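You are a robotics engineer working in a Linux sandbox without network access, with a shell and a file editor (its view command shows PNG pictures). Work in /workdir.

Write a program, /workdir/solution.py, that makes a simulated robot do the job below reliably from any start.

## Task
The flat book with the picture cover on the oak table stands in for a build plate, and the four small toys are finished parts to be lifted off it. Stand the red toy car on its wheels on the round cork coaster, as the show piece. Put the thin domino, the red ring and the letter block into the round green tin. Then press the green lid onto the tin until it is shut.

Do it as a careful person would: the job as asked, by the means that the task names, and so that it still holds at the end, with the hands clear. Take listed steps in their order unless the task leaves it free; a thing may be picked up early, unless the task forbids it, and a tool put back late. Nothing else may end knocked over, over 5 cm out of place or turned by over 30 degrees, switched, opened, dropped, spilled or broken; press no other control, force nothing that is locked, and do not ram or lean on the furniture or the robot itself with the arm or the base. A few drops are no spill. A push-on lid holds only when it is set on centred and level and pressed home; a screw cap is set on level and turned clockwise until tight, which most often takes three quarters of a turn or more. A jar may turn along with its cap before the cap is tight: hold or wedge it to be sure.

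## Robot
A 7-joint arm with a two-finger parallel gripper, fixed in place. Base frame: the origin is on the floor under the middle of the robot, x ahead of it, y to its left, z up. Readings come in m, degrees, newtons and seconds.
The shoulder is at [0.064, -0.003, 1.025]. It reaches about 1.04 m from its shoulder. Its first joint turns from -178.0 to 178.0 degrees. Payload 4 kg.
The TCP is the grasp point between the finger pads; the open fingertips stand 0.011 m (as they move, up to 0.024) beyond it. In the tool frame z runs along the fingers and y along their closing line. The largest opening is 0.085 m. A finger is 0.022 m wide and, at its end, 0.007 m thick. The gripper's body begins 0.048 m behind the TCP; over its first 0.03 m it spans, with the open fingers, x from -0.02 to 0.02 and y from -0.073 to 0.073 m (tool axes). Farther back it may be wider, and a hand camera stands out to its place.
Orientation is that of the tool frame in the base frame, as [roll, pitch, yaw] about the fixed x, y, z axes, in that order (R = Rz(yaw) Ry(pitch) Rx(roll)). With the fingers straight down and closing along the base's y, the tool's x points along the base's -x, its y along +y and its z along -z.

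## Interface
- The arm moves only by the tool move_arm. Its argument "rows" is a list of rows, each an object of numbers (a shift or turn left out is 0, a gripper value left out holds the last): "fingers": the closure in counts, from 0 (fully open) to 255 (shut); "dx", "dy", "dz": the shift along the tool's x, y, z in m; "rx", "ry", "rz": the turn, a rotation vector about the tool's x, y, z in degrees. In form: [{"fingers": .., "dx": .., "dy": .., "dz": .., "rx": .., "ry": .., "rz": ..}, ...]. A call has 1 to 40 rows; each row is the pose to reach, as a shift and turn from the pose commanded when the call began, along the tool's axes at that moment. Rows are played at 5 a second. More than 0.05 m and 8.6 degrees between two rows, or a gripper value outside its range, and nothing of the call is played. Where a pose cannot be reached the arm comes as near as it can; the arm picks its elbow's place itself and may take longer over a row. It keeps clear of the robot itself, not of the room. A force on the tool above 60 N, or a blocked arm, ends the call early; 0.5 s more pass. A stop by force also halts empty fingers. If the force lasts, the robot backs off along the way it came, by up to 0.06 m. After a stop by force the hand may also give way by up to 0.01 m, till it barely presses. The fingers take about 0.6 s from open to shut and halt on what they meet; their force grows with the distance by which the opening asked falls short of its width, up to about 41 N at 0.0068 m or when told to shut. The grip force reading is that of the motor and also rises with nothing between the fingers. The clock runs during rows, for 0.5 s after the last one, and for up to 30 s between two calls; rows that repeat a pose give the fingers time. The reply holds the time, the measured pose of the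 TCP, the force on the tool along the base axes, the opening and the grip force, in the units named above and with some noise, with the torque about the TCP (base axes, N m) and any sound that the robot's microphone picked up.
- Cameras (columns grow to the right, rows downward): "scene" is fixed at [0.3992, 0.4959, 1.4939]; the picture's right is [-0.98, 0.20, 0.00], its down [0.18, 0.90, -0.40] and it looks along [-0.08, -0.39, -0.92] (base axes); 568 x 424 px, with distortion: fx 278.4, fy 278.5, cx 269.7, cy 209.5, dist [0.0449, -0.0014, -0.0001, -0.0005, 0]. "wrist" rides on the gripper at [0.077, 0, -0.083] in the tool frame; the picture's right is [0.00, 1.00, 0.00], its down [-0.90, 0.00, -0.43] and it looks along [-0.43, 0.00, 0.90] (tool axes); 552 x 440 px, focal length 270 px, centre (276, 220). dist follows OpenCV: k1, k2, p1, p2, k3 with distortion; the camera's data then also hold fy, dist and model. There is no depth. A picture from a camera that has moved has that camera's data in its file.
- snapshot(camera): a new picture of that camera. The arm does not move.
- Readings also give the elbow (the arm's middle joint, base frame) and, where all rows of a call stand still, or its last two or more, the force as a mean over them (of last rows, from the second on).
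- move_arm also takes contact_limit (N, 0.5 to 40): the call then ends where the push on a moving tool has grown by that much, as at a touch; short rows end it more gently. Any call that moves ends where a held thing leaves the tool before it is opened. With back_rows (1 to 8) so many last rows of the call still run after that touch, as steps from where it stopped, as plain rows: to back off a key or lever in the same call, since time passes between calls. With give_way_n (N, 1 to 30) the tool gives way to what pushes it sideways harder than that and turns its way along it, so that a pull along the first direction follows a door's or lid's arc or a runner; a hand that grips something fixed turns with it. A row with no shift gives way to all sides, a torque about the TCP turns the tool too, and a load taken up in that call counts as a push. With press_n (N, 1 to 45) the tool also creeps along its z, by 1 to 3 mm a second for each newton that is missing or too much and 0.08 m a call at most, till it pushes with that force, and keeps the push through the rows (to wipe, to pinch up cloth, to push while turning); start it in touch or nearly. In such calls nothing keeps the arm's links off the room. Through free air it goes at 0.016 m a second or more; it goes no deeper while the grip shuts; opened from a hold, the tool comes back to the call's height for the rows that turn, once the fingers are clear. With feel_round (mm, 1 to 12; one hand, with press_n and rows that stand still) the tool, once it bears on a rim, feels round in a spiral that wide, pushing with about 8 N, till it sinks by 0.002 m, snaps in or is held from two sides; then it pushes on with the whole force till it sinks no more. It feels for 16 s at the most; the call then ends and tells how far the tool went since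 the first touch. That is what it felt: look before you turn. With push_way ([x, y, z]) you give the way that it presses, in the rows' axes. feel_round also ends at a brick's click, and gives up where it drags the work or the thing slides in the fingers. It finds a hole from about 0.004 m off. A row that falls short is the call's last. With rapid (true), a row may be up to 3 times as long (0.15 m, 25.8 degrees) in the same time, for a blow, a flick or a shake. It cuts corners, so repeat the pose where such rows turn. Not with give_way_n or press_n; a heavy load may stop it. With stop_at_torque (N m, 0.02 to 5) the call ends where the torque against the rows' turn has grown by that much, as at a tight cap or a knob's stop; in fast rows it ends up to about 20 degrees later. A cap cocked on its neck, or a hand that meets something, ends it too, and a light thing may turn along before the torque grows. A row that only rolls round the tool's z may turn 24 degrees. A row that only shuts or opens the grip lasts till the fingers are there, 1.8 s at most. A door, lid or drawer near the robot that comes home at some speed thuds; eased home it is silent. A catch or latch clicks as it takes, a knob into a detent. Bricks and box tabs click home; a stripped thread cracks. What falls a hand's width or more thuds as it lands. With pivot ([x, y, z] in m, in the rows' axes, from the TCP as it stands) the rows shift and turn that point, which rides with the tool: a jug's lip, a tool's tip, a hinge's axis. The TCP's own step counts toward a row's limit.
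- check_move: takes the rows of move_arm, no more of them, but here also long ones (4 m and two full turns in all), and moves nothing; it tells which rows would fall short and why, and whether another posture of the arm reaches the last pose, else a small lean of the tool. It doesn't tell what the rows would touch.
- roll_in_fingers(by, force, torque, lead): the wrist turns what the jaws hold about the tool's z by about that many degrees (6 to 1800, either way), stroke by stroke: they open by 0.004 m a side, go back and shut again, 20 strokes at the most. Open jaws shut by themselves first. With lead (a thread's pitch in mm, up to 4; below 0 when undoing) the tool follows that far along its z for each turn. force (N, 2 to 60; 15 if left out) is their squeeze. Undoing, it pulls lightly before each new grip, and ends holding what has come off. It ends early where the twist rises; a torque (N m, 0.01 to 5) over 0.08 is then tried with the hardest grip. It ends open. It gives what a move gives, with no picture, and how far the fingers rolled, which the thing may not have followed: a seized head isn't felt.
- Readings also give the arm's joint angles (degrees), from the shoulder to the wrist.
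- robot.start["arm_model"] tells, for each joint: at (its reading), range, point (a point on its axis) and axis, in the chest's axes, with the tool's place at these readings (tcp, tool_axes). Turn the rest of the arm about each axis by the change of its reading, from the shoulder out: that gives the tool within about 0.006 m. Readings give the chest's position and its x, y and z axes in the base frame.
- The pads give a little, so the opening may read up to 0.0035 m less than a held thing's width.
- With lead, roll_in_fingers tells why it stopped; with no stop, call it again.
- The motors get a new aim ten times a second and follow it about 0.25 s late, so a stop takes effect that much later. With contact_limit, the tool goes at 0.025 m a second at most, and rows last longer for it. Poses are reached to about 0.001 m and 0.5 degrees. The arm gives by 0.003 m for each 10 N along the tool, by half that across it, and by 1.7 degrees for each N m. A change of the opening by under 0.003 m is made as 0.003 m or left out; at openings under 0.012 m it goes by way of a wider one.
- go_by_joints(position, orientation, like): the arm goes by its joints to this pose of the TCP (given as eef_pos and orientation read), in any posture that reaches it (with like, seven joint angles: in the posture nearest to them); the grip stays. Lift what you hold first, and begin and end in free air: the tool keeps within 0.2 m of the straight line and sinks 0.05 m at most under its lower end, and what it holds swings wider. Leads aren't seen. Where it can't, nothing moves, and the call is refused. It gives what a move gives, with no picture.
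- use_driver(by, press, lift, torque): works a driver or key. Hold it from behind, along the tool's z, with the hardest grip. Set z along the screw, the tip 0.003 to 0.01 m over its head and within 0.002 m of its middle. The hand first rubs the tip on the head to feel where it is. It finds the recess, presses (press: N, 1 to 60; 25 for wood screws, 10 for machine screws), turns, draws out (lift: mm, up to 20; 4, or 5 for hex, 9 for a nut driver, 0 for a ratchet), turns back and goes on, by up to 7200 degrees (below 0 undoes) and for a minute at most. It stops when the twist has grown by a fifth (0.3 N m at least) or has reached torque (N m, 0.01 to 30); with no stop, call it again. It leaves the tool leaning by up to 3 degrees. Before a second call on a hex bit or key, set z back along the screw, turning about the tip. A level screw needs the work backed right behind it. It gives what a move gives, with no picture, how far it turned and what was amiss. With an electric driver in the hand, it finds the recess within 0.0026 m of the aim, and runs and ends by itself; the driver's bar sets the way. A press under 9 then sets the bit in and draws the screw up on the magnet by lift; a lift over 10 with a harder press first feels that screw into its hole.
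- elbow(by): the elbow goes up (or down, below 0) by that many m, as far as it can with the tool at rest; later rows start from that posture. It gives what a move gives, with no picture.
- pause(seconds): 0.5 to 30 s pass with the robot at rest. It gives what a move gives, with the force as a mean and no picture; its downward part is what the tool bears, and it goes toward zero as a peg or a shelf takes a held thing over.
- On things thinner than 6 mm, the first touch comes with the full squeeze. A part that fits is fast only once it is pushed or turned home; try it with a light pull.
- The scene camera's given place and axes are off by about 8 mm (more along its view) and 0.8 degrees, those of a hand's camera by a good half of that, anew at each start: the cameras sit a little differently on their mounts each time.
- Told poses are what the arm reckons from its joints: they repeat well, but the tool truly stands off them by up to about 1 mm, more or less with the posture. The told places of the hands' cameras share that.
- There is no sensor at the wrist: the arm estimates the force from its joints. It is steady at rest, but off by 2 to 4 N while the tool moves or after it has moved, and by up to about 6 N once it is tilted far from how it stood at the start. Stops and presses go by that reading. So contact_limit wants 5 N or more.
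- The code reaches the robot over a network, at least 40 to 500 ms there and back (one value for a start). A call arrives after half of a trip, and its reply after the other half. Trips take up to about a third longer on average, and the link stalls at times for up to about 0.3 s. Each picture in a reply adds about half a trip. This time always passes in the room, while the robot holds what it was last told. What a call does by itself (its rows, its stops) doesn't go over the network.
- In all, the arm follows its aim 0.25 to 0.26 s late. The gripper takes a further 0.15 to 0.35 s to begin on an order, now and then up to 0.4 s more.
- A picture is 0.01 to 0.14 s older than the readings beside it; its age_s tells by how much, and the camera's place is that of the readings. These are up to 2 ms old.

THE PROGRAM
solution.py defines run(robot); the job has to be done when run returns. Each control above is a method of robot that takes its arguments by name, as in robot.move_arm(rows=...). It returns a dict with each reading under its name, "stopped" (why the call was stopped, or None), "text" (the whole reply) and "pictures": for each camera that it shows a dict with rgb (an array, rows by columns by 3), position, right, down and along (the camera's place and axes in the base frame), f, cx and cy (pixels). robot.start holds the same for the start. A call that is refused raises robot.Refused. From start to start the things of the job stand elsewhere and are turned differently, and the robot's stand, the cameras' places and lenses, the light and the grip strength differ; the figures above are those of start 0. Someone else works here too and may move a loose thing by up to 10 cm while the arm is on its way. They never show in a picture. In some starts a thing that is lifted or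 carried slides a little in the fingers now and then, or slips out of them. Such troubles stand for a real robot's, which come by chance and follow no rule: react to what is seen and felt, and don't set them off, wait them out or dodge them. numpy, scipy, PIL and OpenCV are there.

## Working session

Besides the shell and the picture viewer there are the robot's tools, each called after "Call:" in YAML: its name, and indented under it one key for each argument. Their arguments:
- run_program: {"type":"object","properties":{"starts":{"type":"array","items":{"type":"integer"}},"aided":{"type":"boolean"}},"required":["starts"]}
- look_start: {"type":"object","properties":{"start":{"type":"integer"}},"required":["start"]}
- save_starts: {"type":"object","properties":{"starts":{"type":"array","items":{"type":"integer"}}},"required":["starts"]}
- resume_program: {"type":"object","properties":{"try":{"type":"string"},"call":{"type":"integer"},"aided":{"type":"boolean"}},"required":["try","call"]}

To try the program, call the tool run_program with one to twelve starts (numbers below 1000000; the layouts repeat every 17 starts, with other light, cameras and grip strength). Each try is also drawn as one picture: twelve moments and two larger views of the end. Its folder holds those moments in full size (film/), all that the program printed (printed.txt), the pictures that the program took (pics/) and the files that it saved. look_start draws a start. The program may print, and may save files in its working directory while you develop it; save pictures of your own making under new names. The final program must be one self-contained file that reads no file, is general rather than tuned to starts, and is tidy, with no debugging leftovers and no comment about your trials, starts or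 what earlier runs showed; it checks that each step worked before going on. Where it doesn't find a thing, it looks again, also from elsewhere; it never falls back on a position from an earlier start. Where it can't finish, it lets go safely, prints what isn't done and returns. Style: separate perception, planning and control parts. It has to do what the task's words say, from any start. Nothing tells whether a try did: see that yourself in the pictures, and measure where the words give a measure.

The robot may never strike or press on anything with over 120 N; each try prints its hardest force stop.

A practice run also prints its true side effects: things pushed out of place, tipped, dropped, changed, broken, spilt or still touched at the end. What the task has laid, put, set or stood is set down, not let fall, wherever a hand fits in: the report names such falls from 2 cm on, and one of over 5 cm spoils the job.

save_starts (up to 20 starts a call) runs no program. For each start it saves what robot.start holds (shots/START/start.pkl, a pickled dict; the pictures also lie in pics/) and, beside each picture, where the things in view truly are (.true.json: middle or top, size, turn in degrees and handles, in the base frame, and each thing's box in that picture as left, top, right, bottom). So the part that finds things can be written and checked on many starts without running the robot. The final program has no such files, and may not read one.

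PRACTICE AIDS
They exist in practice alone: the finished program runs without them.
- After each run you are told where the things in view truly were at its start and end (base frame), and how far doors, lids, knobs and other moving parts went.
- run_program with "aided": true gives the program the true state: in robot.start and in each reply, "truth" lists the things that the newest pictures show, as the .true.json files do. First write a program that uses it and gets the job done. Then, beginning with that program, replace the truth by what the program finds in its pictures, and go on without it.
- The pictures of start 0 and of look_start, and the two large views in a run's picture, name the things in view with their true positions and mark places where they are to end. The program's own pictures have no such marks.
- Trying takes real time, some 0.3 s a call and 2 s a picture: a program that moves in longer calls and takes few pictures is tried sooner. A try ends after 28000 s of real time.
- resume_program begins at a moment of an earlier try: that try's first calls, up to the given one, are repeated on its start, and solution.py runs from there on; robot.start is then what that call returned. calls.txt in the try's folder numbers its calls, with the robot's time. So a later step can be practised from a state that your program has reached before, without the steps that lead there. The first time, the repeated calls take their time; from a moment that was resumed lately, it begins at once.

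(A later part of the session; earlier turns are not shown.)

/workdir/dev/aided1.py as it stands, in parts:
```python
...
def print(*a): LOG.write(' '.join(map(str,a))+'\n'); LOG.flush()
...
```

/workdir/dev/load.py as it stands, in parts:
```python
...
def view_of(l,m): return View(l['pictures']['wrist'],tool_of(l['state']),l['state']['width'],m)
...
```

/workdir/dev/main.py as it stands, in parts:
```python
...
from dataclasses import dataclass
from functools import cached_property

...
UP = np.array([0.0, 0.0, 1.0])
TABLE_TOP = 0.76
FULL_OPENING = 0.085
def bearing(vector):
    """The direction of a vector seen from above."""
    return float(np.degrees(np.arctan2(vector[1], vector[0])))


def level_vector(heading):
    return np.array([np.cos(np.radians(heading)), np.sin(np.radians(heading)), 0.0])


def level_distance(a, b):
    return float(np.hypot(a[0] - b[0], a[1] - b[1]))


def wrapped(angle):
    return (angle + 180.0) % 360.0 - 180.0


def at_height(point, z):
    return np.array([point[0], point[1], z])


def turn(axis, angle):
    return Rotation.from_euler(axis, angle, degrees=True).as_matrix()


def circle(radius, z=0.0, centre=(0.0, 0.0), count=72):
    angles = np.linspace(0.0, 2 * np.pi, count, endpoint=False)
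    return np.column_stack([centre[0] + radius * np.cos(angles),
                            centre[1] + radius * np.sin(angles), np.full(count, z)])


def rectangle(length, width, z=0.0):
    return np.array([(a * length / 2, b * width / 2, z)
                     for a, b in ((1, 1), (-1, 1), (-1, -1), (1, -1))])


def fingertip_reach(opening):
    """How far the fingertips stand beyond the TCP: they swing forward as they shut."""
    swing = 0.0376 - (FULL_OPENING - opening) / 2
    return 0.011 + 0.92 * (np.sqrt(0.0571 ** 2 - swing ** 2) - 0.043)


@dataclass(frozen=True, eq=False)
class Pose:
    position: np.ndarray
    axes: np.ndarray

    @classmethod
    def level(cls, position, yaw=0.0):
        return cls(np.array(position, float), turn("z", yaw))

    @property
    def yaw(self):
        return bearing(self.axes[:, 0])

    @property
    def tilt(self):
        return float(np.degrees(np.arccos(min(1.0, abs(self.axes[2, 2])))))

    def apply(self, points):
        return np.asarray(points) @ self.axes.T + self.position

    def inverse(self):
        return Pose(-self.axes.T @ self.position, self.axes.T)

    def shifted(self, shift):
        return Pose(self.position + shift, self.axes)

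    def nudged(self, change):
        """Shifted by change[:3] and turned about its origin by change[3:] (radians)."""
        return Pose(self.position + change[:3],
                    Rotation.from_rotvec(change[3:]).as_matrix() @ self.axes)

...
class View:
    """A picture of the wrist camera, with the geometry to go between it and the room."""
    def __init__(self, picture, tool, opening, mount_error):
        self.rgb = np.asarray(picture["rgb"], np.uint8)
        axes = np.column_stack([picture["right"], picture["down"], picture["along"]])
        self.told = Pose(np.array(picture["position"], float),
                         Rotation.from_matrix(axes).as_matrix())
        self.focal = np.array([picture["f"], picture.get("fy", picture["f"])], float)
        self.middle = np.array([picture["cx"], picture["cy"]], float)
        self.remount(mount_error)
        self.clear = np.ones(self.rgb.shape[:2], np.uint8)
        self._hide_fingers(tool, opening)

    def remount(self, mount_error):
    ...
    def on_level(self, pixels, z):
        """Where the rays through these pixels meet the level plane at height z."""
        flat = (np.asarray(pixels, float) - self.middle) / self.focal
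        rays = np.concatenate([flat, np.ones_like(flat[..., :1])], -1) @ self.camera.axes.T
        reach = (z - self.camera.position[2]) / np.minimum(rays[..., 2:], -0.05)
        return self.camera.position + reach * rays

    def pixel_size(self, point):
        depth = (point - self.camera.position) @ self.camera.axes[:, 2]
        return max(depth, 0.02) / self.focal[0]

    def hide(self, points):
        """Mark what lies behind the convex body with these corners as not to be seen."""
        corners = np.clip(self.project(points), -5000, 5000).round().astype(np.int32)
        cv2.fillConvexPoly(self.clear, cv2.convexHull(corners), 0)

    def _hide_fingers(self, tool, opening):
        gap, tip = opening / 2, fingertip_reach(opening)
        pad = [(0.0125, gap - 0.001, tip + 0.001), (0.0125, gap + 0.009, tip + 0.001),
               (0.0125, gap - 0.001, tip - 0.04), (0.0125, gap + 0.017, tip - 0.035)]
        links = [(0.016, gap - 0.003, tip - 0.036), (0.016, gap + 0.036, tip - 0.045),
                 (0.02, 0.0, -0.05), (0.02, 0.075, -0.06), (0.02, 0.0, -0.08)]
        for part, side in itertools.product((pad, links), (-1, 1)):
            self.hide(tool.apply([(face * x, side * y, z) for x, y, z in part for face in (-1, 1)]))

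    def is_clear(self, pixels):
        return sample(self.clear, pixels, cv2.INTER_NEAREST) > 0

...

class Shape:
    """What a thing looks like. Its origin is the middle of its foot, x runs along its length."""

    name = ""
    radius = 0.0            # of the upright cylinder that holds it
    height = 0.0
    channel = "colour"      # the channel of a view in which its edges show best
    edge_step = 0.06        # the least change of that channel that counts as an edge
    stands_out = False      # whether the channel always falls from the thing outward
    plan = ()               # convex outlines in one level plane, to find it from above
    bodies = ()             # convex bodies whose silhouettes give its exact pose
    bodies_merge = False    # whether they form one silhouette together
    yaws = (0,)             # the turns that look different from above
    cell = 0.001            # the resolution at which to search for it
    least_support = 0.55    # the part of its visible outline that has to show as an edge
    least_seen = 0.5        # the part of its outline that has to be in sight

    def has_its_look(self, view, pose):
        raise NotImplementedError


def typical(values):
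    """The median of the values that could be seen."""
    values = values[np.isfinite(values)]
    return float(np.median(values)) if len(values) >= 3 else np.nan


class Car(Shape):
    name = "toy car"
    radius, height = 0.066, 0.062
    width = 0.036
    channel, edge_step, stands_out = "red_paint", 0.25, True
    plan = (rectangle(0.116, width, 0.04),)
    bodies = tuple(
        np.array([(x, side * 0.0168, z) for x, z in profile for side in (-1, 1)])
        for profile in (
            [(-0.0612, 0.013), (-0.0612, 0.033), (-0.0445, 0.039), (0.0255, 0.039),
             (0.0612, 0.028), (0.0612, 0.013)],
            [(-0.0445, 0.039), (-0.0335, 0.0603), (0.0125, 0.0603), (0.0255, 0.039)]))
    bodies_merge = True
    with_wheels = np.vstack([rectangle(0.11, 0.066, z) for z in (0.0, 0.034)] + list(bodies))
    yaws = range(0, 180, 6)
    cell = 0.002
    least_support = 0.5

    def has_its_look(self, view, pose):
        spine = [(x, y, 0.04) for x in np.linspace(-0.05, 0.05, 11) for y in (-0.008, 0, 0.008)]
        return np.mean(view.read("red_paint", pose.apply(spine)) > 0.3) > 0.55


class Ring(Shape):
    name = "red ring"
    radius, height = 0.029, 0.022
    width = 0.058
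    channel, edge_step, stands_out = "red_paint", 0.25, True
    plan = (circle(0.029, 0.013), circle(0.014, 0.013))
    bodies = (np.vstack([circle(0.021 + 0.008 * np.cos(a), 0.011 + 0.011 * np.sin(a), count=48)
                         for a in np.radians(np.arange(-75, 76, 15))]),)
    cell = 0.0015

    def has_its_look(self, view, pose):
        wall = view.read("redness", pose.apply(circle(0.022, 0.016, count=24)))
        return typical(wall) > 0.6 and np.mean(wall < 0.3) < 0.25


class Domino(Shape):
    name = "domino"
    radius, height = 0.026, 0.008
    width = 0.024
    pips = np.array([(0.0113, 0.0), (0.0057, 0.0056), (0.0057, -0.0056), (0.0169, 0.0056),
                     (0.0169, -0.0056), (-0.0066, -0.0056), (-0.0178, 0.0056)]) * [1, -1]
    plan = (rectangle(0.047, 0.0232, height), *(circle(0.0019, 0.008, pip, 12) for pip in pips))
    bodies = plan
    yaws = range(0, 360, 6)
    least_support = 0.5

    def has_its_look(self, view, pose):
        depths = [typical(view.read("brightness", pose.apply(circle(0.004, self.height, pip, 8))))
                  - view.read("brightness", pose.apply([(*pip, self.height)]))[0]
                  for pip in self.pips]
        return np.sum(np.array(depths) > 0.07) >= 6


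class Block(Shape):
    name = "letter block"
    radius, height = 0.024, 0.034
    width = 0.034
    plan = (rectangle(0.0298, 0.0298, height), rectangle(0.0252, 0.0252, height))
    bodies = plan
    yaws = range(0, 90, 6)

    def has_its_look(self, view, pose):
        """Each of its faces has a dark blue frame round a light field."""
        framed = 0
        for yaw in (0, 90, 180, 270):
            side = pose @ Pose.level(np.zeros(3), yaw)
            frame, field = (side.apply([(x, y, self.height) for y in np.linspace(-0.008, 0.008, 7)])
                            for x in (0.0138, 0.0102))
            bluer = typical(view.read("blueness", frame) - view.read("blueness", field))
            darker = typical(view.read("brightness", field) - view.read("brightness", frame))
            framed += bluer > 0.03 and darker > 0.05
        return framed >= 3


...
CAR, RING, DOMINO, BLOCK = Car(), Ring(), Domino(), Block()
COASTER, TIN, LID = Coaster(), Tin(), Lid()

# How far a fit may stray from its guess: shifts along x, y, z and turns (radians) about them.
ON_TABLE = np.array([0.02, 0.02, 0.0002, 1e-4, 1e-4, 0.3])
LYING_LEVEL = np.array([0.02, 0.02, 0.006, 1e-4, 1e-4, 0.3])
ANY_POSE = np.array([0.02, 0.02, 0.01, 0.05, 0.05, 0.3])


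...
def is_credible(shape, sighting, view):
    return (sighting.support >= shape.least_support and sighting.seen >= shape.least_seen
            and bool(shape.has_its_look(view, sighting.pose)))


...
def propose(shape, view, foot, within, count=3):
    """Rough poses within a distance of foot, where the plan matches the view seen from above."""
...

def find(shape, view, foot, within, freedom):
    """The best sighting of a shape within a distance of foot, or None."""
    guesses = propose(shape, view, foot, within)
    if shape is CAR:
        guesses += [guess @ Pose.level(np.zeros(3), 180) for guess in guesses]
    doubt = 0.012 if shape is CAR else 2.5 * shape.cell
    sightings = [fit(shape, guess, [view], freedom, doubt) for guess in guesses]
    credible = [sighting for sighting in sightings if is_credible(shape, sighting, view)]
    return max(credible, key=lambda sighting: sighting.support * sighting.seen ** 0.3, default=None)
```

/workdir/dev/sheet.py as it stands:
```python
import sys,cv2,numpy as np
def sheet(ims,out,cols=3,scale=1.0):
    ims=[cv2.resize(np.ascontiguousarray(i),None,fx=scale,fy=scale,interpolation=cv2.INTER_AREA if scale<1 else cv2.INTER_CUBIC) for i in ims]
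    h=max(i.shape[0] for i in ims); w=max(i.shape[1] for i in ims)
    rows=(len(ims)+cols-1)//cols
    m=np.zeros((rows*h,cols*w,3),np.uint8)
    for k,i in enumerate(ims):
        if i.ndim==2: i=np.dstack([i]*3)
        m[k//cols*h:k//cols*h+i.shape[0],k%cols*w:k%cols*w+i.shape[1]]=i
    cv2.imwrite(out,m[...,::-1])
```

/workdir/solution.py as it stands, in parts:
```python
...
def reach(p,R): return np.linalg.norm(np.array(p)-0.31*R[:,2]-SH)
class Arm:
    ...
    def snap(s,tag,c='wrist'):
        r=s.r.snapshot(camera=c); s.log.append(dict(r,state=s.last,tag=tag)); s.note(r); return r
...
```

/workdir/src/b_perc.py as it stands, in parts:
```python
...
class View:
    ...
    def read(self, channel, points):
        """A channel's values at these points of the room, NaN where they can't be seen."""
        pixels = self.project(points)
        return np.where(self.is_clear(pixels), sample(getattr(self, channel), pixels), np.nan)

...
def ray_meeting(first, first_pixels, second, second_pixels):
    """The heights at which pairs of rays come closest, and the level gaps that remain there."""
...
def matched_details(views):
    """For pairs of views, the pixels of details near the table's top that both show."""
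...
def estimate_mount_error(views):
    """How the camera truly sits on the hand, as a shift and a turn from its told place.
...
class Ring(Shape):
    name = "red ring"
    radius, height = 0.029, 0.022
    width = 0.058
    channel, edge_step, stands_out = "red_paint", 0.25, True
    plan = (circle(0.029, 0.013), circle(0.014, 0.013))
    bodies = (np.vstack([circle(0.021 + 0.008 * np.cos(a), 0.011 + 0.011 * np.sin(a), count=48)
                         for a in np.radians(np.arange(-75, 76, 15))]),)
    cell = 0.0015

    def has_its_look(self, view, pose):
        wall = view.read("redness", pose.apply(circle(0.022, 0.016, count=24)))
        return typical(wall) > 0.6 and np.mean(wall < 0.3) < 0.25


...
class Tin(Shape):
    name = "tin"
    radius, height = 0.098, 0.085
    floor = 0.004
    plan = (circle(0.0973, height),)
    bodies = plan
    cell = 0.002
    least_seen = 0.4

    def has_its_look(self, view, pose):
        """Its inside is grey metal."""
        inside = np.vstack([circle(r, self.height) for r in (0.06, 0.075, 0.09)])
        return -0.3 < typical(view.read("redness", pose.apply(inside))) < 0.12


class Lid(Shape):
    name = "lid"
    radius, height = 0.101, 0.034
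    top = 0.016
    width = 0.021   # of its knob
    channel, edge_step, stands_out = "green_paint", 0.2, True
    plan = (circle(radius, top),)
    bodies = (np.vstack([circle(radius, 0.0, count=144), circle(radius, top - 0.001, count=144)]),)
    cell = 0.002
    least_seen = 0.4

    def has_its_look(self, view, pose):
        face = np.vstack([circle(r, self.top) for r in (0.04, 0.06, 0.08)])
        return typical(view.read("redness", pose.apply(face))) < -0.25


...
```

```bash
cd /workdir && python - <<'E'
import re
s=open('src/b_perc.py').read()
s=s.replace('''    top = 0.016
    width = 0.021   # of its knob
    channel, edge_step, stands_out = "green_paint", 0.2, True
    plan = (circle(radius, top),)
    bodies = (np.vstack([circle(radius, 0.0, count=144), circle(radius, top - 0.001, count=144)]),)''','''    top = 0.015
    width = 0.021   # of its knob
    channel, edge_step, stands_out = "green_paint", 0.2, True
    plan = (circle(0.1, 0.013),)
    bodies = (np.vstack([circle(r, z, count=144)
                         for r, z in ((0.1005, 0.0), (0.1005, 0.012), (0.0985, top))]),)''')
s=s.replace("circle(0.021 + 0.008 * np.cos(a), 0.011 + 0.011 * np.sin(a), count=48)","circle(0.0204 + 0.008 * np.cos(a), 0.011 + 0.0105 * np.sin(a), count=48)")
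s=s.replace("plan = (circle(0.029, 0.013), circle(0.014, 0.013))","plan = (circle(0.0284, 0.013), circle(0.014, 0.013))")
s=s.replace("plan = (circle(0.0973, height),)","plan = (circle(0.0968, height),)")
open('src/b_perc.py','w').write(s)
E
cat > dev/t_cal.py <<'E'
from load import *
M=pickle.load(open('dev/mounts.pkl','rb')); F=sorted(M)
for f in F:
    L=pickle.load(open(f,'rb'))
    V=[view_of(l,np.zeros(6)) for l in L[:6]]
    t=time.time(); m,n=estimate_mount_error(V); t=time.time()-t
    pairs=matched_details(V)
    H=[];
    for p in pairs:
        h,g=ray_meeting(*p); H.append(h[np.linalg.norm(g,axis=1)<0.001])
    H=np.concatenate(H)
    hist=np.histogram(H,np.arange(0.75,0.785,0.002))[0]
    lo=H[abs(H-0.76)<0.007]; hi=H[abs(H-0.775)<0.007]
    print(f[-15:-8],n,round(t,1),((m-M[f])[:3]*1000).round(1),np.degrees((m-M[f])[3:]).round(2),hist,np.median(lo).round(4),np.median(hi).round(4))
E
OMP_NUM_THREADS=1 python dev/t_cal.py
```

```text
_start0 1008 0.6 [ 0.2 -0.3 -0.1] [-0.03 -0.03 -0.02] [  8  10  17  36 147  85  58 176  11  11   7  61  79  26   6  24  18] 0.761 0.7744
_start1 648 0.6 [ 0.3  1.  -0.2] [ 0.15 -0.05 -0.01] [ 4  2  9 23 43 56 19 83 79  7  6 13 40  7  7  4 10] 0.7638 0.7749
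_start2 429 0.5 [ 0.1 -0.1 -0.1] [-0.02 -0.02 -0.04] [ 1  5  6 11 25 50 27 14 10  1  3  5 17  5  4 11 23] 0.7612 0.7757
_start3 638 0.5 [-0.1  0.6 -0.3] [0.07 0.02 0.03] [  1   5   8  25  32  41  20 103  32   6   4  14  52  29  10  13  17] 0.7641 0.7753
_start4 708 0.5 [0.  0.2 0.1] [ 0.03 -0.02 -0.03] [  4   4  14  36  83  53  53 128  14   4   4   8  26  10   2  11  21] 0.762 0.7747
_start5 957 0.6 [ 0.   0.9 -0.3] [ 0.12 -0.02 -0.  ] [  1   5  10  44 105  73  30 183  27   7   8  51  57   5   8  20  25] 0.762 0.7742
_start6 411 0.6 [ 0.4  0.1 -0.5] [ 0.02 -0.06 -0.04] [ 4  7 13 20 59 33 13  7  3  3  4 29 20  5  2  6 15] 0.7594 0.7739
_start7 621 0.6 [ 0.2  0.1 -0.6] [ 0.04 -0.03 -0.03] [  0   3  14  14  86 109  25  73  18   5   5   7  44   7   2   4   3] 0.7608 0.7746
_start8 455 0.6 [-0.  -0.1  1. ] [-0.03 -0.   -0.02] [ 7  5 12 43 57 17 12  2  3  6  4 11  6  5  0 10 27] 0.7586 0.7742
```

```bash
cd /workdir && python - <<'E'
s=open('src/a_head.py').read()
s=s.replace("from functools import cached_property","from functools import cached_property, partial")
s=s.replace('''def wrapped(angle):
    return (angle + 180.0) % 360.0 - 180.0
''','''def wrapped(angle, period=360.0):
    return (angle + period / 2) % period - period / 2
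''')
s=s.replace('''

@dataclass(frozen=True, eq=False)
class Pose:''','''

def finger_parts(opening):
    """The corners of the convex bodies that enclose the fingers, in the tool's frame."""
    gap, tip = opening / 2, fingertip_reach(opening)
    pad = [(0.0125, gap - 0.001, tip + 0.001), (0.0125, gap + 0.009, tip + 0.001),
           (0.0125, gap - 0.001, tip - 0.04), (0.0125, gap + 0.017, tip - 0.035)]
    links = [(0.016, gap - 0.003, tip - 0.036), (0.016, gap + 0.036, tip - 0.045),
             (0.02, 0.0, -0.05), (0.02, 0.075, -0.06), (0.02, 0.0, -0.08)]
    return [np.array([(face * x, side * y, z) for x, y, z in part for face in (-1, 1)])
            for part in (pad, links) for side in (-1, 1)]


@dataclass(frozen=True, eq=False)
class Pose:''')
s=s.replace('''    @property
    def yaw(self):''','''    @classmethod
    def of_tool(cls, readings):
        axes = Rotation.from_euler("xyz", readings["orientation"], degrees=True).as_matrix()
        return cls(np.array(readings["eef_pos"], float), axes)

    @classmethod
    def of_camera(cls, picture):
        axes = np.column_stack([picture["right"], picture["down"], picture["along"]])
        return cls(np.array(picture["position"], float), Rotation.from_matrix(axes).as_matrix())

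    @property
    def yaw(self):''')
s=s.replace('''    def nudged(self, change):''','''    def raised(self, by):
        return self.shifted(by * UP)

    def angle_to(self, other):
        return float(np.degrees(Rotation.from_matrix(self.axes.T @ other.axes).magnitude()))

    def nudged(self, change):''')
open('src/a_head.py','w').write(s)

s=open('src/b_perc.py').read()
s=s.replace('''        axes = np.column_stack([picture["right"], picture["down"], picture["along"]])
        self.told = Pose(np.array(picture["position"], float),
                         Rotation.from_matrix(axes).as_matrix())
''','''        self.told = Pose.of_camera(picture)
''')
s=s.replace('''        self._hide_fingers(tool, opening)
''','''        for part in finger_parts(opening):
            self.hide(tool.apply(part))
''')
a=s.index('    def _hide_fingers'); b=s.index('    def is_clear')
s=s[:a]+s[b:]
s=s.replace('''    def pixel_size(self, point):''','''    def field(self):
        """The middle of the part of the table that is in view, and how far that part reaches."""
        middle = self.on_level(self.middle, TABLE_TOP)
        return middle, float(np.linalg.norm(middle - self.camera.position))

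    def pixel_size(self, point):''')
blk='''# How far a fit may stray from its guess: shifts along x, y, z and turns (radians) about them.
ON_TABLE = np.array([0.02, 0.02, 0.0002, 1e-4, 1e-4, 0.3])
LYING_LEVEL = np.array([0.02, 0.02, 0.006, 1e-4, 1e-4, 0.3])
ANY_POSE = np.array([0.02, 0.02, 0.01, 0.05, 0.05, 0.3])
'''
s=s.replace("\n"+blk,"")
s=s.replace("class Shape:\n",blk+"\n\nclass Shape:\n")
s=s.replace('''    cell = 0.001            # the resolution''','''    rests = (0.008,)        # about how high over the table its foot may be
    freedom = LYING_LEVEL
    cell = 0.001            # the resolution''')
s=s.replace('''    def has_its_look(self, view, pose):
        raise NotImplementedError
''','''    @property
    def envelope(self):
        """The corners of a convex body that holds it."""
        return np.vstack([circle(self.radius, z, count=24) for z in (0.0, self.height)])

    def has_its_look(self, view, pose):
        raise NotImplementedError
''')
s=s.replace('''def typical(values):
    """The median of the values that could be seen."""
    values = values[np.isfinite(values)]
    return float(np.median(values)) if len(values) >= 3 else np.nan
''','''def typical(values, percentile=50):
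    """The median, or another percentile, of the values that could be seen."""
    values = values[np.isfinite(values)]
    return float(np.percentile(values, percentile)) if len(values) >= 3 else np.nan
''')
s=s.replace('''    with_wheels = np.vstack([rectangle(0.11, 0.066, z) for z in (0.0, 0.034)] + list(bodies))
''','''    envelope = np.vstack([rectangle(0.11, 0.066, z) for z in (0.0, 0.034)] + list(bodies))
    wheels = rectangle(0.072, 0.049)
''')
s=s.replace('''        return np.mean(view.read("red_paint", pose.apply(spine)) > 0.3) > 0.55''','''        return typical(view.read("red_paint", pose.apply(spine)), 45) > 0.3''')
s=s.replace('''        return typical(wall) > 0.6 and np.mean(wall < 0.3) < 0.25''','''        return typical(wall, 75) > 0.6 and typical(wall, 25) > 0.25''')
for n in ("    width = 0.036\n","    width = 0.058\n","    width = 0.024\n","    width = 0.034\n","    width = 0.021   # of its knob\n"):
    s=s.replace(n,"")
s=s.replace("rectangle(0.116, width, 0.04)","rectangle(0.116, 0.036, 0.04)")
s=s.replace('''    bodies = plan
    cell = 0.002
    least_support, least_seen = 0.45, 0.25''','''    bodies = plan
    rests, freedom = (0.0,), ON_TABLE
    cell = 0.002
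    least_support, least_seen = 0.45, 0.25''')
s=s.replace('''    bodies = plan
    cell = 0.002
    least_seen = 0.4''','''    bodies = plan
    rests, freedom = (0.0,), ON_TABLE
    cell = 0.002
    least_seen = 0.4''')
s=s.replace('''(0.0985, top))]),)
''','''(0.0985, top))]),)
    seat = 0.072    # the height of its foot over the tin's, when it is on
    rests, freedom = (0.0, seat + 0.005), ANY_POSE
''')
a=s.index('def find(shape')
s=s[:a]+'''def find(shape, view, near, within):
    """The pose of a shape that the view shows within a distance of a place, or None."""
    guesses = [guess for rest in shape.rests
               for guess in propose(shape, view, at_height(near, TABLE_TOP + rest), within)]
    if shape is CAR:
        guesses += [guess @ Pose.level(np.zeros(3), 180) for guess in guesses]
    doubt = 0.012 if shape in (CAR, LID) else 2.5 * shape.cell
    sightings = [fit(shape, guess, [view], shape.freedom, doubt) for guess in guesses]
    credible = [sighting for sighting in sightings if is_credible(shape, sighting, view)]
    if not credible:
        return None
    return max(credible, key=lambda sighting: sighting.support * sighting.seen ** 0.3).pose

'''
open('src/b_perc.py','w').write(s)
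E
cat > src/c_plan.py <<'E'

# ======================================================================================
# Planning
# ======================================================================================

CLUTTER_TOP = TABLE_TOP + 0.035   # flat things that lie about stay under this height
CAMERA_LEAN = 25                  # the lean of the hand at which its camera looks straight down
FINGER_HALF_WIDTH = 0.011
HAND_HANG, HAND_GIRTH = 0.025, 0.09   # how far the empty hand reaches under and round the TCP
HAND_BACK = np.vstack([circle(0.045, z, count=12) for z in (-0.08, -0.12, -0.16)]
                      + [rectangle(0.03, 0.08, -0.068) + [0.08, 0.0, 0.0]])


@dataclass(frozen=True)
class Hold:
    """How the fingers take a thing. Heights count from its foot."""
    width: float
    play: float         # by how much the fingers open wider than that
    height: float       # where the pads are to hold it
    tips: float         # how far down the shut fingertips reach
    period: float       # the turn after which it offers the same grip
    length: float = 0.0  # of the gripped sides, if it may be taken askew and swing into line


HOLDS = {
    CAR: Hold(width=0.036, play=0.034, height=0.036, tips=0.023, period=180),
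    DOMINO: Hold(width=0.024, play=0.02, height=0.004, tips=0.001, period=180, length=0.022),
    RING: Hold(width=0.058, play=0.02, height=0.011, tips=0.003, period=15),
    BLOCK: Hold(width=0.034, play=0.02, height=0.017, tips=0.008, period=90, length=0.034),
    LID: Hold(width=0.021, play=0.024, height=0.029, tips=LID.top + 0.003, period=15),
}

# Each toy's place in the tin: its direction from the tin's middle, and its distance.
SLOTS = {DOMINO: (0, 0.045), RING: (120, 0.033), BLOCK: (240, 0.045)}


@dataclass(frozen=True, eq=False)
class Grasp:
    tool: Pose
    opening: float


def hand_pose(position, heading, lean=0.0):
    """The tool with its fingers down, its camera toward heading and its tips swung that way."""
    return Pose(np.array(position, float), turn("z", heading) @ turn("x", 180) @ turn("y", lean))


def heading_of(tool):
    return bearing(tool.axes[:, 1]) + 90.0


def hand_clearance(grasp, obstacles):
    """The least gap between the hand and the upright cylinders round these things."""
    points = np.vstack([HAND_BACK] + [(part[:, None] + part[None]).reshape(-1, 3) / 2
                                      for part in finger_parts(grasp.opening)])
    points = grasp.tool.apply(points)
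    gaps = [np.maximum(np.linalg.norm((points - pose.position)[:, :2], axis=1) - shape.radius,
                       points[:, 2] - pose.position[2] - shape.height).min()
            for shape, pose in obstacles.items()]
    return min(gaps, default=np.inf)


def route(start, goal, obstacles, hang, girth):
    """Poses that lead up, over whatever stands between, and down to the goal.

    hang and girth tell how far the hand and its load reach under and round the TCP.
    """
    if level_distance(start.position, goal.position) < 0.012 and start.angle_to(goal) < 10:
        return [goal]
    line = np.linspace(start.position, goal.position, 40)
    tops = [pose.position[2] + shape.height for shape, pose in obstacles.items()
            if min(level_distance(point, pose.position) for point in line) < shape.radius + girth]
    cruise = max(tops + [CLUTTER_TOP]) + hang + 0.018
    return [end.raised(max(0.0, cruise - end.position[2])) for end in (start, goal)] + [goal]


def is_same_place(shape, one, other):
    """Whether two sightings show a thing that has stayed where it was."""
    period = HOLDS[shape].period if shape in (CAR, DOMINO, BLOCK) else 1.0
    return (level_distance(one.position, other.position) < 0.007
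            and abs(wrapped(one.yaw - other.yaw, period)) < 7.0)


def stands_on_coaster(car, coaster):
    """Whether the car is level with all four wheels on the cork."""
    farthest = max(level_distance(wheel, coaster.position) for wheel in car.apply(CAR.wheels))
    rise = car.position[2] - coaster.position[2] - COASTER.height
    return farthest < COASTER.radius - 0.002 and abs(rise) < 0.008 and car.tilt < 8


def lies_in_tin(toy, tin):
    return (level_distance(toy.position, tin.position) < TIN.radius - 0.008
            and toy.position[2] < tin.position[2] + TIN.height / 2)


def sits_on_tin(lid, tin):
    return (level_distance(lid.position, tin.position) < 0.008 and lid.tilt < 2.5
            and abs(lid.position[2] - tin.position[2] - LID.seat) < 0.005)


class Planner:
    """Chooses hand poses that this arm can reach."""

    def __init__(self, start):
        model = start["arm_model"]
        base, shoulder, elbow, wrist = (np.array(model["point"][joint]) for joint in (0, 1, 3, 5))
        self.shoulder = at_height(base, shoulder[2]) + start["chest position"]
        self.span = np.linalg.norm(elbow - shoulder) + np.linalg.norm(wrist - elbow) - 0.015
        self.hand_length = np.linalg.norm(wrist - model["tcp"])
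        self.camera = Pose.of_tool(start).inverse() @ Pose.of_camera(start["pictures"]["wrist"])

    def azimuth(self, point):
        return bearing(point - self.shoulder)

    def overreach(self, tool):
        """How much farther from the shoulder the wrist would have to be than it can."""
        wrist = tool.position - self.hand_length * tool.axes[:, 2]
        return max(0.0, np.linalg.norm(wrist - self.shoulder) - self.span)

    def swing(self, start, goal):
        """The turn about the vertical between two tool poses, the way that the wrist allows."""
        start, goal = (self.azimuth(tool.position)
                       + wrapped(heading_of(tool) - self.azimuth(tool.position))
                       for tool in (start, goal))
        return goal - start

    def steps(self, start, goal, pace):
        """Poses on the straight way to the goal, one for each row of the arm."""
        swing, shift = self.swing(start, goal), goal.position - start.position
        rest = Rotation.from_matrix((turn("z", swing) @ start.axes).T @ goal.axes)
        angle = abs(swing) + np.degrees(rest.magnitude())
        count = int(np.ceil(max(np.linalg.norm(shift) / pace, angle / 7.5, 1)))
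        return [Pose(start.position + part * shift, turn("z", part * swing) @ start.axes
                     @ Rotation.from_rotvec(part * rest.as_rotvec()).as_matrix())
                for part in np.arange(1, count + 1) / count]

    def viewpoint(self, target, distance, swing=0.0, lean=CAMERA_LEAN):
        """The tool pose whose camera looks at a point, leaning more if the reach needs it."""
        while True:
            tool = hand_pose(np.zeros(3), self.azimuth(target) + swing, lean)
            camera = tool @ self.camera
            tool = tool.shifted(target - distance * camera.axes[:, 2] - camera.position)
            if not self.overreach(tool) or lean >= 55:
                return tool
            lean, swing = lean + 5, 0.7 * swing

    def table_point(self, azimuth, distance):
        return at_height(self.shoulder + distance * level_vector(azimuth), TABLE_TOP)

    def overviews(self):
        return [self.viewpoint(self.table_point(azimuth, 0.54), 0.45, lean=29)
                for azimuth in (-20, 15, 50)]

    def calibration_views(self, target):
        return [self.viewpoint(target, 0.27, swing, lean)
                for swing, lean in ((-75, 25), (-5, 0), (70, 40))]

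    def search_views(self, shape, last_seen):
        """Viewpoints over a thing's last place, then round that place, then all over the table."""
        grid = [self.table_point(azimuth, distance)
                for azimuth in range(-30, 71, 25) for distance in (0.38, 0.66)]
        views = []
        if last_seen is not None:
            top = last_seen.position + shape.height * UP
            outward = self.azimuth(top)
            views = [self.viewpoint(top, 0.21), self.viewpoint(top, 0.27, 40, 40),
                     self.viewpoint(top, 0.27, -40, 10)]
            views += [self.viewpoint(top + 0.09 * level_vector(outward + side), 0.28)
                      for side in (180, 90, -90)]
            grid.sort(key=lambda point: level_distance(point, top))
        return views + [self.viewpoint(point + shape.height * UP, 0.31) for point in grid]

    def lean_to_reach(self, point):
        """The least lean with which the car can be set down here, even if the place shifts."""
        heading = self.azimuth(point)
        farther = point + 0.09 * level_vector(heading) + 0.07 * UP
        return next((lean for lean in range(CAMERA_LEAN, 50, 5)
                     if not self.overreach(hand_pose(farther, heading, lean))), 50)

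    def grasp(self, shape, pose, obstacles, least_lean, heading_now, failed_headings):
        """The best way to take a thing: within reach, clear of its neighbours, and not askew."""
        hold, outward = HOLDS[shape], self.azimuth(pose.position)
        first = outward if shape in (RING, LID) else pose.yaw
        skews = (0, -15, 15, -30, 30) if hold.length else (0,)
        choices = []
        for turns, skew, extra_lean in itertools.product(
                np.arange(0, 360, hold.period), skews, (0, 5, 10, 15, 25)):
            heading, lean = first + turns + skew, least_lean + extra_lean
            if abs(wrapped(heading - outward)) > 125 or lean > 55:
                continue
            grasp = Grasp(pose @ grip_on(hold, heading - pose.yaw, lean),
                          hold.width + hold.play + hold.length * abs(np.sin(np.radians(skew))))
            cost = (1000 * max(0.0, 0.005 - hand_clearance(grasp, obstacles))
                    + 3000 * self.overreach(grasp.tool.raised(0.11))
                    + 0.25 * (abs(skew) + extra_lean)
                    + 0.02 * abs(wrapped(heading - outward))
                    + 0.01 * abs(wrapped(heading - heading_now))
                    + sum(8 for failed in failed_headings if abs(wrapped(heading - failed)) < 12))
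            choices.append((cost, grasp))
        return min(choices, key=lambda choice: choice[0])[1]

    def set_down_pose(self, foot, grip):
        """The tool pose, facing away from the robot, that stands a held thing level on a point.

        grip is the thing's pose in the tool's frame.
        """
        yaw = self.azimuth(foot) - heading_of(grip.inverse())
        return Pose.level(foot, yaw) @ grip.inverse()

    def slot_pose(self, toy, tin, grip):
        """The tool pose that rests a held toy in its place in the tin, clear of the wall."""
        direction, distance = SLOTS[toy]
        outward = self.azimuth(tin.position)
        foot = tin.position + distance * level_vector(outward + direction) + TIN.floor * UP
        return hand_pose(foot + grip.position[2] * UP, outward + wrapped(direction, 180))


def grip_on(hold, heading, lean):
    """The tool's pose in the frame of the thing that it holds."""
    tool = hand_pose(hold.height * UP, heading, lean)
    sine, cosine = np.sin(np.radians(lean)), np.cos(np.radians(lean))
    to_tips = (hold.height - hold.tips - FINGER_HALF_WIDTH * sine) / cosine
    return tool.shifted((to_tips - fingertip_reach(hold.width)) * tool.axes[:, 2])

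E
cat > src/d_ctrl.py <<'E'

# ======================================================================================
# Control
# ======================================================================================

# Paces, as the way of one row.
BRISK, STEADY, CAREFUL, CREEPING = 0.04, 0.022, 0.005, 0.001


class Setback(Exception):
    """Something went otherwise than planned, so the step has to be taken up anew."""


class Slip(Setback):
    """The held thing has left the fingers."""


class Arm:
    """The robot's calls, with poses in the base frame and a watch on the grip."""

    def __init__(self, robot, planner):
        self.robot, self.planner = robot, planner
        self.readings = robot.start
        self.held_width = None

    @property
    def tool(self):
        return Pose.of_tool(self.readings)

    @property
    def opening(self):
        return self.readings["width"]

    def picture(self):
        return self.robot.snapshot(camera="wrist")["pictures"]["wrist"]

    def _call(self, control, **arguments):
        """Use one of the robot's controls; returns why it stopped early, if it did."""
        try:
            self.readings = control(**arguments)
        except self.robot.Refused as refusal:
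            raise Setback(f"the arm refused a move ({refusal})") from refusal
        stopped = self.readings["stopped"] or ""
        if self.held_width and ("left the tool" in stopped or self.opening < self.held_width / 2):
            self.held_width = None
            raise Slip("the thing slipped out of the fingers")
        return stopped

    def _play(self, goal, pace, **options):
        """Go straight to the goal; returns why the arm stopped on the way, if it did."""
        poses = self.planner.steps(self.tool, goal, pace)
        for first in range(0, len(poses), 22):
            back = self.tool.inverse()
            rows = [as_row(back @ pose) for pose in poses[first:first + 22]]
            stopped = self._call(self.robot.move_arm, rows=rows + rows[-1:], **options)
            if stopped:
                return stopped
        return ""

    def unfold(self, tool):
        """Go to a pose in free air by the joints, elbow up and wrist untwisted."""
        angles = Rotation.from_matrix(tool.axes).as_euler("xyz", degrees=True)
        posture = [self.planner.azimuth(tool.position), 10, 0, 95, 0, 60, 0]
        self._call(self.robot.go_by_joints, position=tool.position.tolist(),
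                   orientation=angles.tolist(), like=posture)

    def move(self, goal, pace, tolerance=0.004):
        """Go straight to a pose through free air."""
        for _ in range(3):
            miss = np.linalg.norm(goal.position - self.tool.position)
            if miss < tolerance and self.tool.angle_to(goal) < 500 * tolerance:
                return
            stopped = self._play(goal, pace)
            if stopped:
                raise Setback(f"the arm was stopped ({stopped})")
        if np.linalg.norm(goal.position - self.tool.position) > 0.01:
            raise Setback("the arm can't reach there")

    def feel_toward(self, goal, pace, force):
        """Go straight to a pose unless something is in the way; returns whether it touched."""
        return bool(self._play(goal, pace, contact_limit=force))

    def _set_fingers(self, opening):
        counts = float(np.clip(255 * (1 - opening / FULL_OPENING), 0, 255))
        self._call(self.robot.move_arm, rows=[{"fingers": counts}] * 2)

    def open(self, opening):
        self.held_width = None
        if abs(opening - self.opening) > 0.003:
            self._set_fingers(opening)

    def grip(self, width):
        """Shut the fingers; returns whether they now hold a thing of that width."""
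        self._set_fingers(0.0)
        self.held_width = width if abs(self.opening - width) < 0.005 else None
        return self.held_width is not None

    def press_down(self, force, **options):
        """Push straight down with a force; returns whether something was heard to snap."""
        way = self.tool.axes.T @ -UP
        self._call(self.robot.move_arm, rows=[{}] * 10, press_n=force, push_way=way.tolist(),
                   **options)
        return "snap" in self.readings["text"]


def as_row(change):
    turned = Rotation.from_matrix(change.axes).as_rotvec(degrees=True)
    return dict(zip(("dx", "dy", "dz", "rx", "ry", "rz"), [*change.position.tolist(), *turned.tolist()]))

E
cat > src/e_job.py <<'E'

# ======================================================================================
# The job
# ======================================================================================

TOYS = (DOMINO, RING, BLOCK)
HOVER = 0.05        # the height over a grasp or a set-down from which the hand takes a last look
SLIDE = 0.014       # how much lower than it was gripped a thing may come to hang
TOUCH, BUMP = 5, 8  # the forces that end a creeping and a careful move
TRIES = 6


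@dataclass(frozen=True, eq=False)
class Load:
    shape: Shape
    grip: Pose      # the thing's pose in the tool's frame
    origin: Pose    # the tool's pose when it took the thing


class Job:
    def __init__(self, robot):
        self.planner = Planner(robot.start)
        self.arm = Arm(robot, self.planner)
        self.mount_error = np.zeros(6)
        self.places = {}            # where each thing that is not in the hand was last seen
        self.failed_headings = {shape: [] for shape in HOLDS}
        self.load = None
        self.is_calibrated = False
        self.has_snapped = False

    # ---- Moving and looking

    def travel(self, goal, tolerance=0.004):
        """Go to a pose over the things on the table."""
        hang, girth, pace = HAND_HANG, HAND_GIRTH, BRISK
        if self.load:
            body = (self.arm.tool @ self.load.grip).apply(self.load.shape.envelope)
            hang = max(hang, self.arm.tool.position[2] - body[:, 2].min())
            girth, pace = max(girth, self.load.shape.radius + 0.02), STEADY
        *corners, end = route(self.arm.tool, goal, self.places, hang, girth)
        for corner in corners:
            self.arm.move(corner, pace)
        self.arm.move(end, pace, tolerance)

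    def look(self):
        return View(self.arm.picture(), self.arm.tool, self.arm.opening, self.mount_error)

    def spot(self, shape, view, near, within):
        """Find a thing in a view and note its place; returns the pose or None."""
        if self.load:
            for sag in (0.0, SLIDE):
                held = (self.arm.tool @ self.load.grip).raised(-sag)
                view.hide(held.apply(self.load.shape.envelope))
        pose = find(shape, view, near, within)
        if pose is not None:
            self.places[shape] = pose
        return pose

    def locate(self, shape):
        """Look for a thing from one viewpoint after another; returns its pose and the view."""
        for viewpoint in self.planner.search_views(shape, self.places.get(shape)):
            self.travel(viewpoint)
            view = self.look()
            if shape is COASTER and CAR in self.places:
                view.hide(self.places[CAR].apply(CAR.envelope))
            pose = self.spot(shape, view, *view.field())
            if pose is not None:
                return pose, view
        raise Setback(f"the {shape.name} is nowhere to be seen")

    def hover(self, shape, hover_pose):
        """Go to hover_pose(the thing's pose), and follow the thing until it is seen to stay.

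        Returns its pose and the last view.
        """
        pose = self.places[shape] if shape in self.places else self.locate(shape)[0]
        for _ in range(8):
            self.travel(hover_pose(pose))
            view = self.look()
            seen = self.spot(shape, view, pose.position, 0.13)
            if seen is not None and is_same_place(shape, seen, pose):
                return seen, view
            pose = seen or self.locate(shape)[0]
        raise Setback(f"the {shape.name} can't be made out from close by")

    # ---- Taking and setting down

    def pick(self, shape, least_lean=0):
        """Take a thing and lift it a little."""
        def best_grasp(pose):
            others = {other: place for other, place in self.places.items() if other is not shape}
            return self.planner.grasp(shape, pose, others, least_lean, heading_of(self.arm.tool),
                                      self.failed_headings[shape])

        self.arm.open(FULL_OPENING)
        from_afar, far_view = self.locate(shape)
        pose, close_view = self.hover(shape, lambda pose: best_grasp(pose).tool.raised(HOVER))
        if is_same_place(shape, pose, from_afar):
            pose = fit(shape, pose, [far_view, close_view], shape.freedom).pose
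        self.places[shape] = pose
        grasp = best_grasp(pose)
        self.arm.open(grasp.opening)
        self.travel(grasp.tool.raised(HOVER), tolerance=0.001)
        self.straddle(shape, grasp)
        seen = self.spot(shape, self.look(), pose.position, 0.13)
        if seen is not None and level_distance(seen.position, pose.position) > 0.012:
            raise Setback(f"the {shape.name} has moved")
        if not self.arm.grip(HOLDS[shape].width):
            self.failed_headings[shape].append(heading_of(grasp.tool))
            self.arm.open(grasp.opening)
            raise Setback(f"the fingers did not catch the {shape.name}")
        del self.places[shape]
        self.load = Load(shape, grasp.tool.inverse() @ pose, self.arm.tool)
        self.arm.move(self.arm.tool.raised(0.03), 2 * CAREFUL)

    def straddle(self, shape, grasp):
        """Lower the open fingers round a thing. For a thin one they feel for what it lies on."""
        hold = HOLDS[shape]
        blocked = self.arm.feel_toward(grasp.tool.raised(0.005), CAREFUL, BUMP)
        depth = 0.008 if shape is DOMINO else 0.0
        if not blocked and self.arm.feel_toward(grasp.tool.raised(-depth), CREEPING, TOUCH):
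            forward_swing = fingertip_reach(hold.width) - fingertip_reach(grasp.opening)
            rise = self.arm.tool.position[2] + forward_swing + 0.001 - grasp.tool.position[2]
            blocked = rise > 0.006
            if not blocked:
                self.arm.move(grasp.tool.raised(rise), CAREFUL, tolerance=0.0005)
        if blocked:
            self.failed_headings[shape].append(heading_of(grasp.tool))
            raise Setback(f"something is in the way of the fingers at the {shape.name}")

    def regard_load(self):
        """See how the held thing truly sits between the fingers."""
        shape, tool, view = self.load.shape, self.arm.tool, self.look()
        sighting = fit(shape, tool @ self.load.grip, [view], ANY_POSE, doubt=0.01)
        if is_credible(shape, sighting, view):
            self.load = Load(shape, tool.inverse() @ sighting.pose, self.load.origin)

    def lower(self, goal):
        """Lower the load until it rests; returns how far over the goal the tool then is."""
        self.arm.move(Pose(at_height(goal.position, self.arm.tool.position[2]), goal.axes),
                      CAREFUL, tolerance=0.0006)
        if not (self.arm.feel_toward(goal.raised(SLIDE), CAREFUL, BUMP)
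                or self.arm.feel_toward(goal.raised(-0.008), CREEPING, TOUCH)):
            raise Setback(f"the {self.load.shape.name} came to rest on nothing")
        return self.arm.tool.position[2] - goal.position[2]

    def release(self, rise):
        """Let go of the load where it rests and draw the hand straight up."""
        shape = self.load.shape
        self.places[shape] = self.arm.tool @ self.load.grip
        self.load = None
        self.arm.open(HOLDS[shape].width + (0.012 if shape in TOYS else 0.025))
        self.arm.move(self.arm.tool.raised(rise), STEADY)

    def recover(self):
        """After a setback, put back what is still held and bring the empty hand up."""
        if self.load and self.arm.held_width:
            self.arm.move(self.arm.tool.raised(0.02), CAREFUL)
            self.travel(self.load.origin.raised(0.03))
            self.lower(self.load.origin)
            self.release(0.03)
        if self.load:
            fallen = (self.arm.tool @ self.load.grip).position
            self.places[self.load.shape] = Pose.level(at_height(fallen, TABLE_TOP + 0.015))
            self.load = None
        clear = TABLE_TOP + TIN.height + LID.height + HAND_HANG
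        self.arm.move(self.arm.tool.raised(max(0.01, clear - self.arm.tool.position[2])), STEADY)

    # ---- The steps, and the checks of their results

    def survey(self):
        """Look over the table, learn how the camera sits on the hand, and find the things."""
        overviews, views = self.planner.overviews(), []
        self.arm.unfold(overviews[0])
        for viewpoint in overviews:
            self.travel(viewpoint)
            views.append(self.look())
        for shape in (TIN, LID, COASTER, CAR):
            any(self.spot(shape, view, *view.field()) for view in views[::-1])
        car = self.places.get(CAR) or self.locate(CAR)[0]
        for viewpoint in self.planner.calibration_views(car.position):
            self.travel(viewpoint)
            views.append(self.look())
        self.mount_error, matches = estimate_mount_error(views)
        self.is_calibrated = matches >= 80
        for shape in (TIN, *TOYS):
            any(self.spot(shape, view, car.position, 0.3) for view in views[:2:-1])

    def stand_car(self):
        coaster = self.places.get(COASTER) or self.locate(COASTER)[0]
        self.pick(CAR, self.planner.lean_to_reach(coaster.position))
        self.regard_load()

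        def on_coaster(coaster):
            return self.planner.set_down_pose(coaster.position + COASTER.height * UP, self.load.grip)

        def short_of_coaster(coaster):
            back = -0.09 * level_vector(self.planner.azimuth(coaster.position))
            return on_coaster(coaster).shifted(back).raised(HOVER)

        coaster, _ = self.hover(COASTER, short_of_coaster)
        self.travel(on_coaster(coaster).raised(0.025))
        self.regard_load()
        seen = self.spot(COASTER, self.look(), coaster.position, 0.13)
        if seen is None or level_distance(seen.position, coaster.position) > 0.004:
            coaster, _ = self.hover(COASTER, short_of_coaster)
            self.travel(on_coaster(coaster).raised(0.025))
        if self.lower(on_coaster(coaster)) > SLIDE + 0.004:
            raise Setback("something is in the way over the coaster")
        self.release(0.06)

    def car_is_standing(self):
        self.arm.open(FULL_OPENING)
        car, view = self.locate(CAR)
        view.hide(car.apply(CAR.envelope))
        coaster = self.spot(COASTER, view, car.position, 0.13) or self.locate(COASTER)[0]
        return stands_on_coaster(car, coaster)

    def stow(self, toy):
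        if TIN not in self.places:
            self.locate(TIN)
        self.pick(toy)
        over_rim = TIN.height + 0.02

        def in_slot(tin):
            return self.planner.slot_pose(toy, tin, self.load.grip)

        tin, _ = self.hover(TIN, lambda tin: in_slot(tin).raised(over_rim))
        if self.lower(in_slot(tin)) > 0.03:
            raise Setback("something is in the way in the tin")
        self.release(over_rim)

    def is_stowed(self, toy):
        self.arm.open(FULL_OPENING)
        pose, view = self.locate(toy)
        tin = self.spot(TIN, view, pose.position, 0.15) or self.locate(TIN)[0]
        return lies_in_tin(pose, tin)

    def shut_tin(self):
        self.arm.open(FULL_OPENING)
        tin, _ = self.hover(TIN, lambda tin: self.planner.viewpoint(
            tin.position + TIN.height * UP, 0.2))
        self.pick(LID)

        def on_tin():
            return self.planner.set_down_pose(tin.position + LID.seat * UP, self.load.grip)

        self.travel(on_tin().raised(0.035))
        self.regard_load()
        if self.lower(on_tin()) > 0.006:
            raise Setback("the lid does not slip over the rim")
        seated = self.arm.tool
        self.has_snapped = any(self.arm.press_down(force) for force in (15, 28, 42))
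        self.arm.move(seated, CREEPING, tolerance=0.0007)
        self.release(0.06)

    def tin_is_shut(self):
        self.arm.open(FULL_OPENING)
        return self.has_snapped and sits_on_tin(self.locate(LID)[0], self.places[TIN])

    def accomplish(self, act, is_done):
        """Act until the check finds the step done; returns whether it came to that."""
        for _ in range(TRIES):
            self.survive(act)
            if self.survive(is_done):
                return True
        return False

    def survive(self, action):
        """Returns the action's result, or None after recovering from a setback."""
        for recovery in (None, *[self.recover] * 3):
            try:
                return recovery() if recovery else action()
            except Setback as setback:
                print(f"Setback: {setback}.")
        return None

    def withdraw(self):
        self.survive(self.recover)
        self.survive(partial(self.travel, self.planner.overviews()[1]))


def run(robot):
    job = Job(robot)
    steps = [("surveying the table", job.survey, lambda: job.is_calibrated),
             ("standing the car on the coaster", job.stand_car, job.car_is_standing),
             *[(f"putting the {toy.name} into the tin", partial(job.stow, toy),
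                partial(job.is_stowed, toy)) for toy in TOYS],
             ("shutting the tin", job.shut_tin, job.tin_is_shut)]
    for index, (_, act, is_done) in enumerate(steps):
        if not job.accomplish(act, is_done):
            print("Not done: " + "; ".join(name for name, _, _ in steps[index:]) + ".")
            break
    else:
        if job.survive(job.car_is_standing) or job.accomplish(job.stand_car, job.car_is_standing):
            print("Done: the car stands on the coaster, and the toys are in the shut tin.")
        else:
            print("Not done: the car no longer stands on the coaster.")
    job.withdraw()
E
cat > dev/tail.py <<'E'


# ---- development logging ----
import pickle, time, sys as _sys, traceback
_LOG, _TXT = [], []
class _Spy:
    def __init__(s, robot):
        s.r = robot; s.start = robot.start; s.Refused = robot.Refused; s.last = robot.start
    def _tag(s):
        f = _sys._getframe(2); names = []
        while f:
            if isinstance(f.f_locals.get('self'), Job) and f.f_code.co_name not in ('survive', 'accomplish', 'look'):
                sh = f.f_locals.get('shape') or f.f_locals.get('toy')
                names.append(f.f_code.co_name + (':' + sh.name.split()[-1] if isinstance(sh, Shape) else ''))
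            f = f.f_back
        return '>'.join(names[::-1])
    def __getattr__(s, name):
        def call(**kw):
            tag = s._tag()
            r = getattr(s.r, name)(**kw)
            if name == 'snapshot':
                _LOG.append(dict(pictures={c: dict(p, rgb=cv2.imencode('.png', np.asarray(p['rgb']))[1]) for c, p in r['pictures'].items()}, truth=r.get('truth', []), state={k: v for k, v in s.last.items() if k not in ('pictures', 'truth')}, tag=tag, mount=_JOB[0].mount_error.copy()))
                _TXT.append(f'PIC {len(_LOG) - 1} {tag}')
            else:
                s.last = r
                ex = [l for l in r['text'].split('\n') if l.split(':')[0] not in ('clock', 'eef_pos', 'orientation', 'force', 'wrist_torque', 'width', 'finger_force', 'joint angles', 'elbow', 'chest position', 'chest axes', "joints allow a turn about the tool's z of")]
                t = Pose.of_tool(r)
                _TXT.append(f"{r['clock']:6.1f} {tag} n{len(kw.get('rows', []))} {' '.join(f'{k}={v}' for k, v in kw.items() if k in ('contact_limit', 'press_n', 'feel_round'))} p={r['eef_pos']} h={heading_of(t):.1f} t={t.tilt:.1f} F={r['force']} w={r['width']} {ex or ''}")
            return r
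        return call
def _fmt(p): return 'None' if p is None else f'{p.position.round(4).tolist()} yaw {p.yaw:.1f} tilt {p.tilt:.1f}'
_NAMES = {CAR: 'toy car', RING: 'red ring', DOMINO: 'domino', BLOCK: 'letter block', COASTER: 'coaster', TIN: 'games tin', LID: 'lid'}
def _truth(shape):
    for t in _LOG[-1]['truth']:
        if t['name'] == _NAMES.get(shape) and 'size' in t and not (shape is LID and t['size'][0] < 0.19):
            return np.array(t['centre']) - UP * {CAR: 0.036}.get(shape, shape.height / 2), t['yaw'], t['tilt']
def _err(shape, p):
    t = _truth(shape)
    if t is None: return ''
    if p is None: return f' TRUE {t[0].round(3).tolist()} {t[1]} {t[2]}'
    return f' err {((p.position - t[0]) * 1000).round(1).tolist()} tyaw {t[1]} ttilt {t[2]}'
_find, _fit, _init, _run, _print, _JOB = find, fit, Job.__init__, run, print, []
def find(shape, view, near, within):
    t = time.time(); p = _find(shape, view, near, within)
    _LOG[-1].setdefault('finds', []).append((shape.name, np.array(near), within, p and (p.position, p.axes)))
    _TXT.append(f'   find {shape.name} {_fmt(p)}{_err(shape, p)} ({time.time() - t:.1f}s)')
    return p
def fit(shape, guess, views, *a, **k):
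    s = _fit(shape, guess, views, *a, **k)
    if isinstance(_sys._getframe(1).f_locals.get('self'), Job):
        _TXT.append(f'   fit{len(views)} {shape.name} {_fmt(s.pose)} sup {s.support:.2f} seen {s.seen:.2f} guess {_fmt(guess)}{_err(shape, s.pose)}')
    return s
def _new_init(self, robot):
    _JOB[:] = [self]; _init(self, robot)
Job.__init__ = _new_init
def print(*a):
    _TXT.append('*** ' + ' '.join(map(str, a))); _print(*a)
def run(robot):
    try:
        _run(_Spy(robot))
    except Exception:
        _TXT.append(traceback.format_exc()); raise
    finally:
        pickle.dump(_LOG, open('log.pkl', 'wb')); open('log.txt', 'w').write('\n'.join(_TXT) + '\n')
E
cat > dev/build.sh <<'E'
#!/bin/bash
cd /workdir
cat src/[a-e]_*.py > dev/main.py
if [ "$1" = final ]; then cp dev/main.py solution.py; else cat dev/main.py dev/tail.py $1 > solution.py; fi
python -c "import solution" && wc -l solution.py
E
chmod +x dev/build.sh; dev/build.sh; rm -f dev/ms?.png dev/mw?.png
```

```text
1304 solution.py
```

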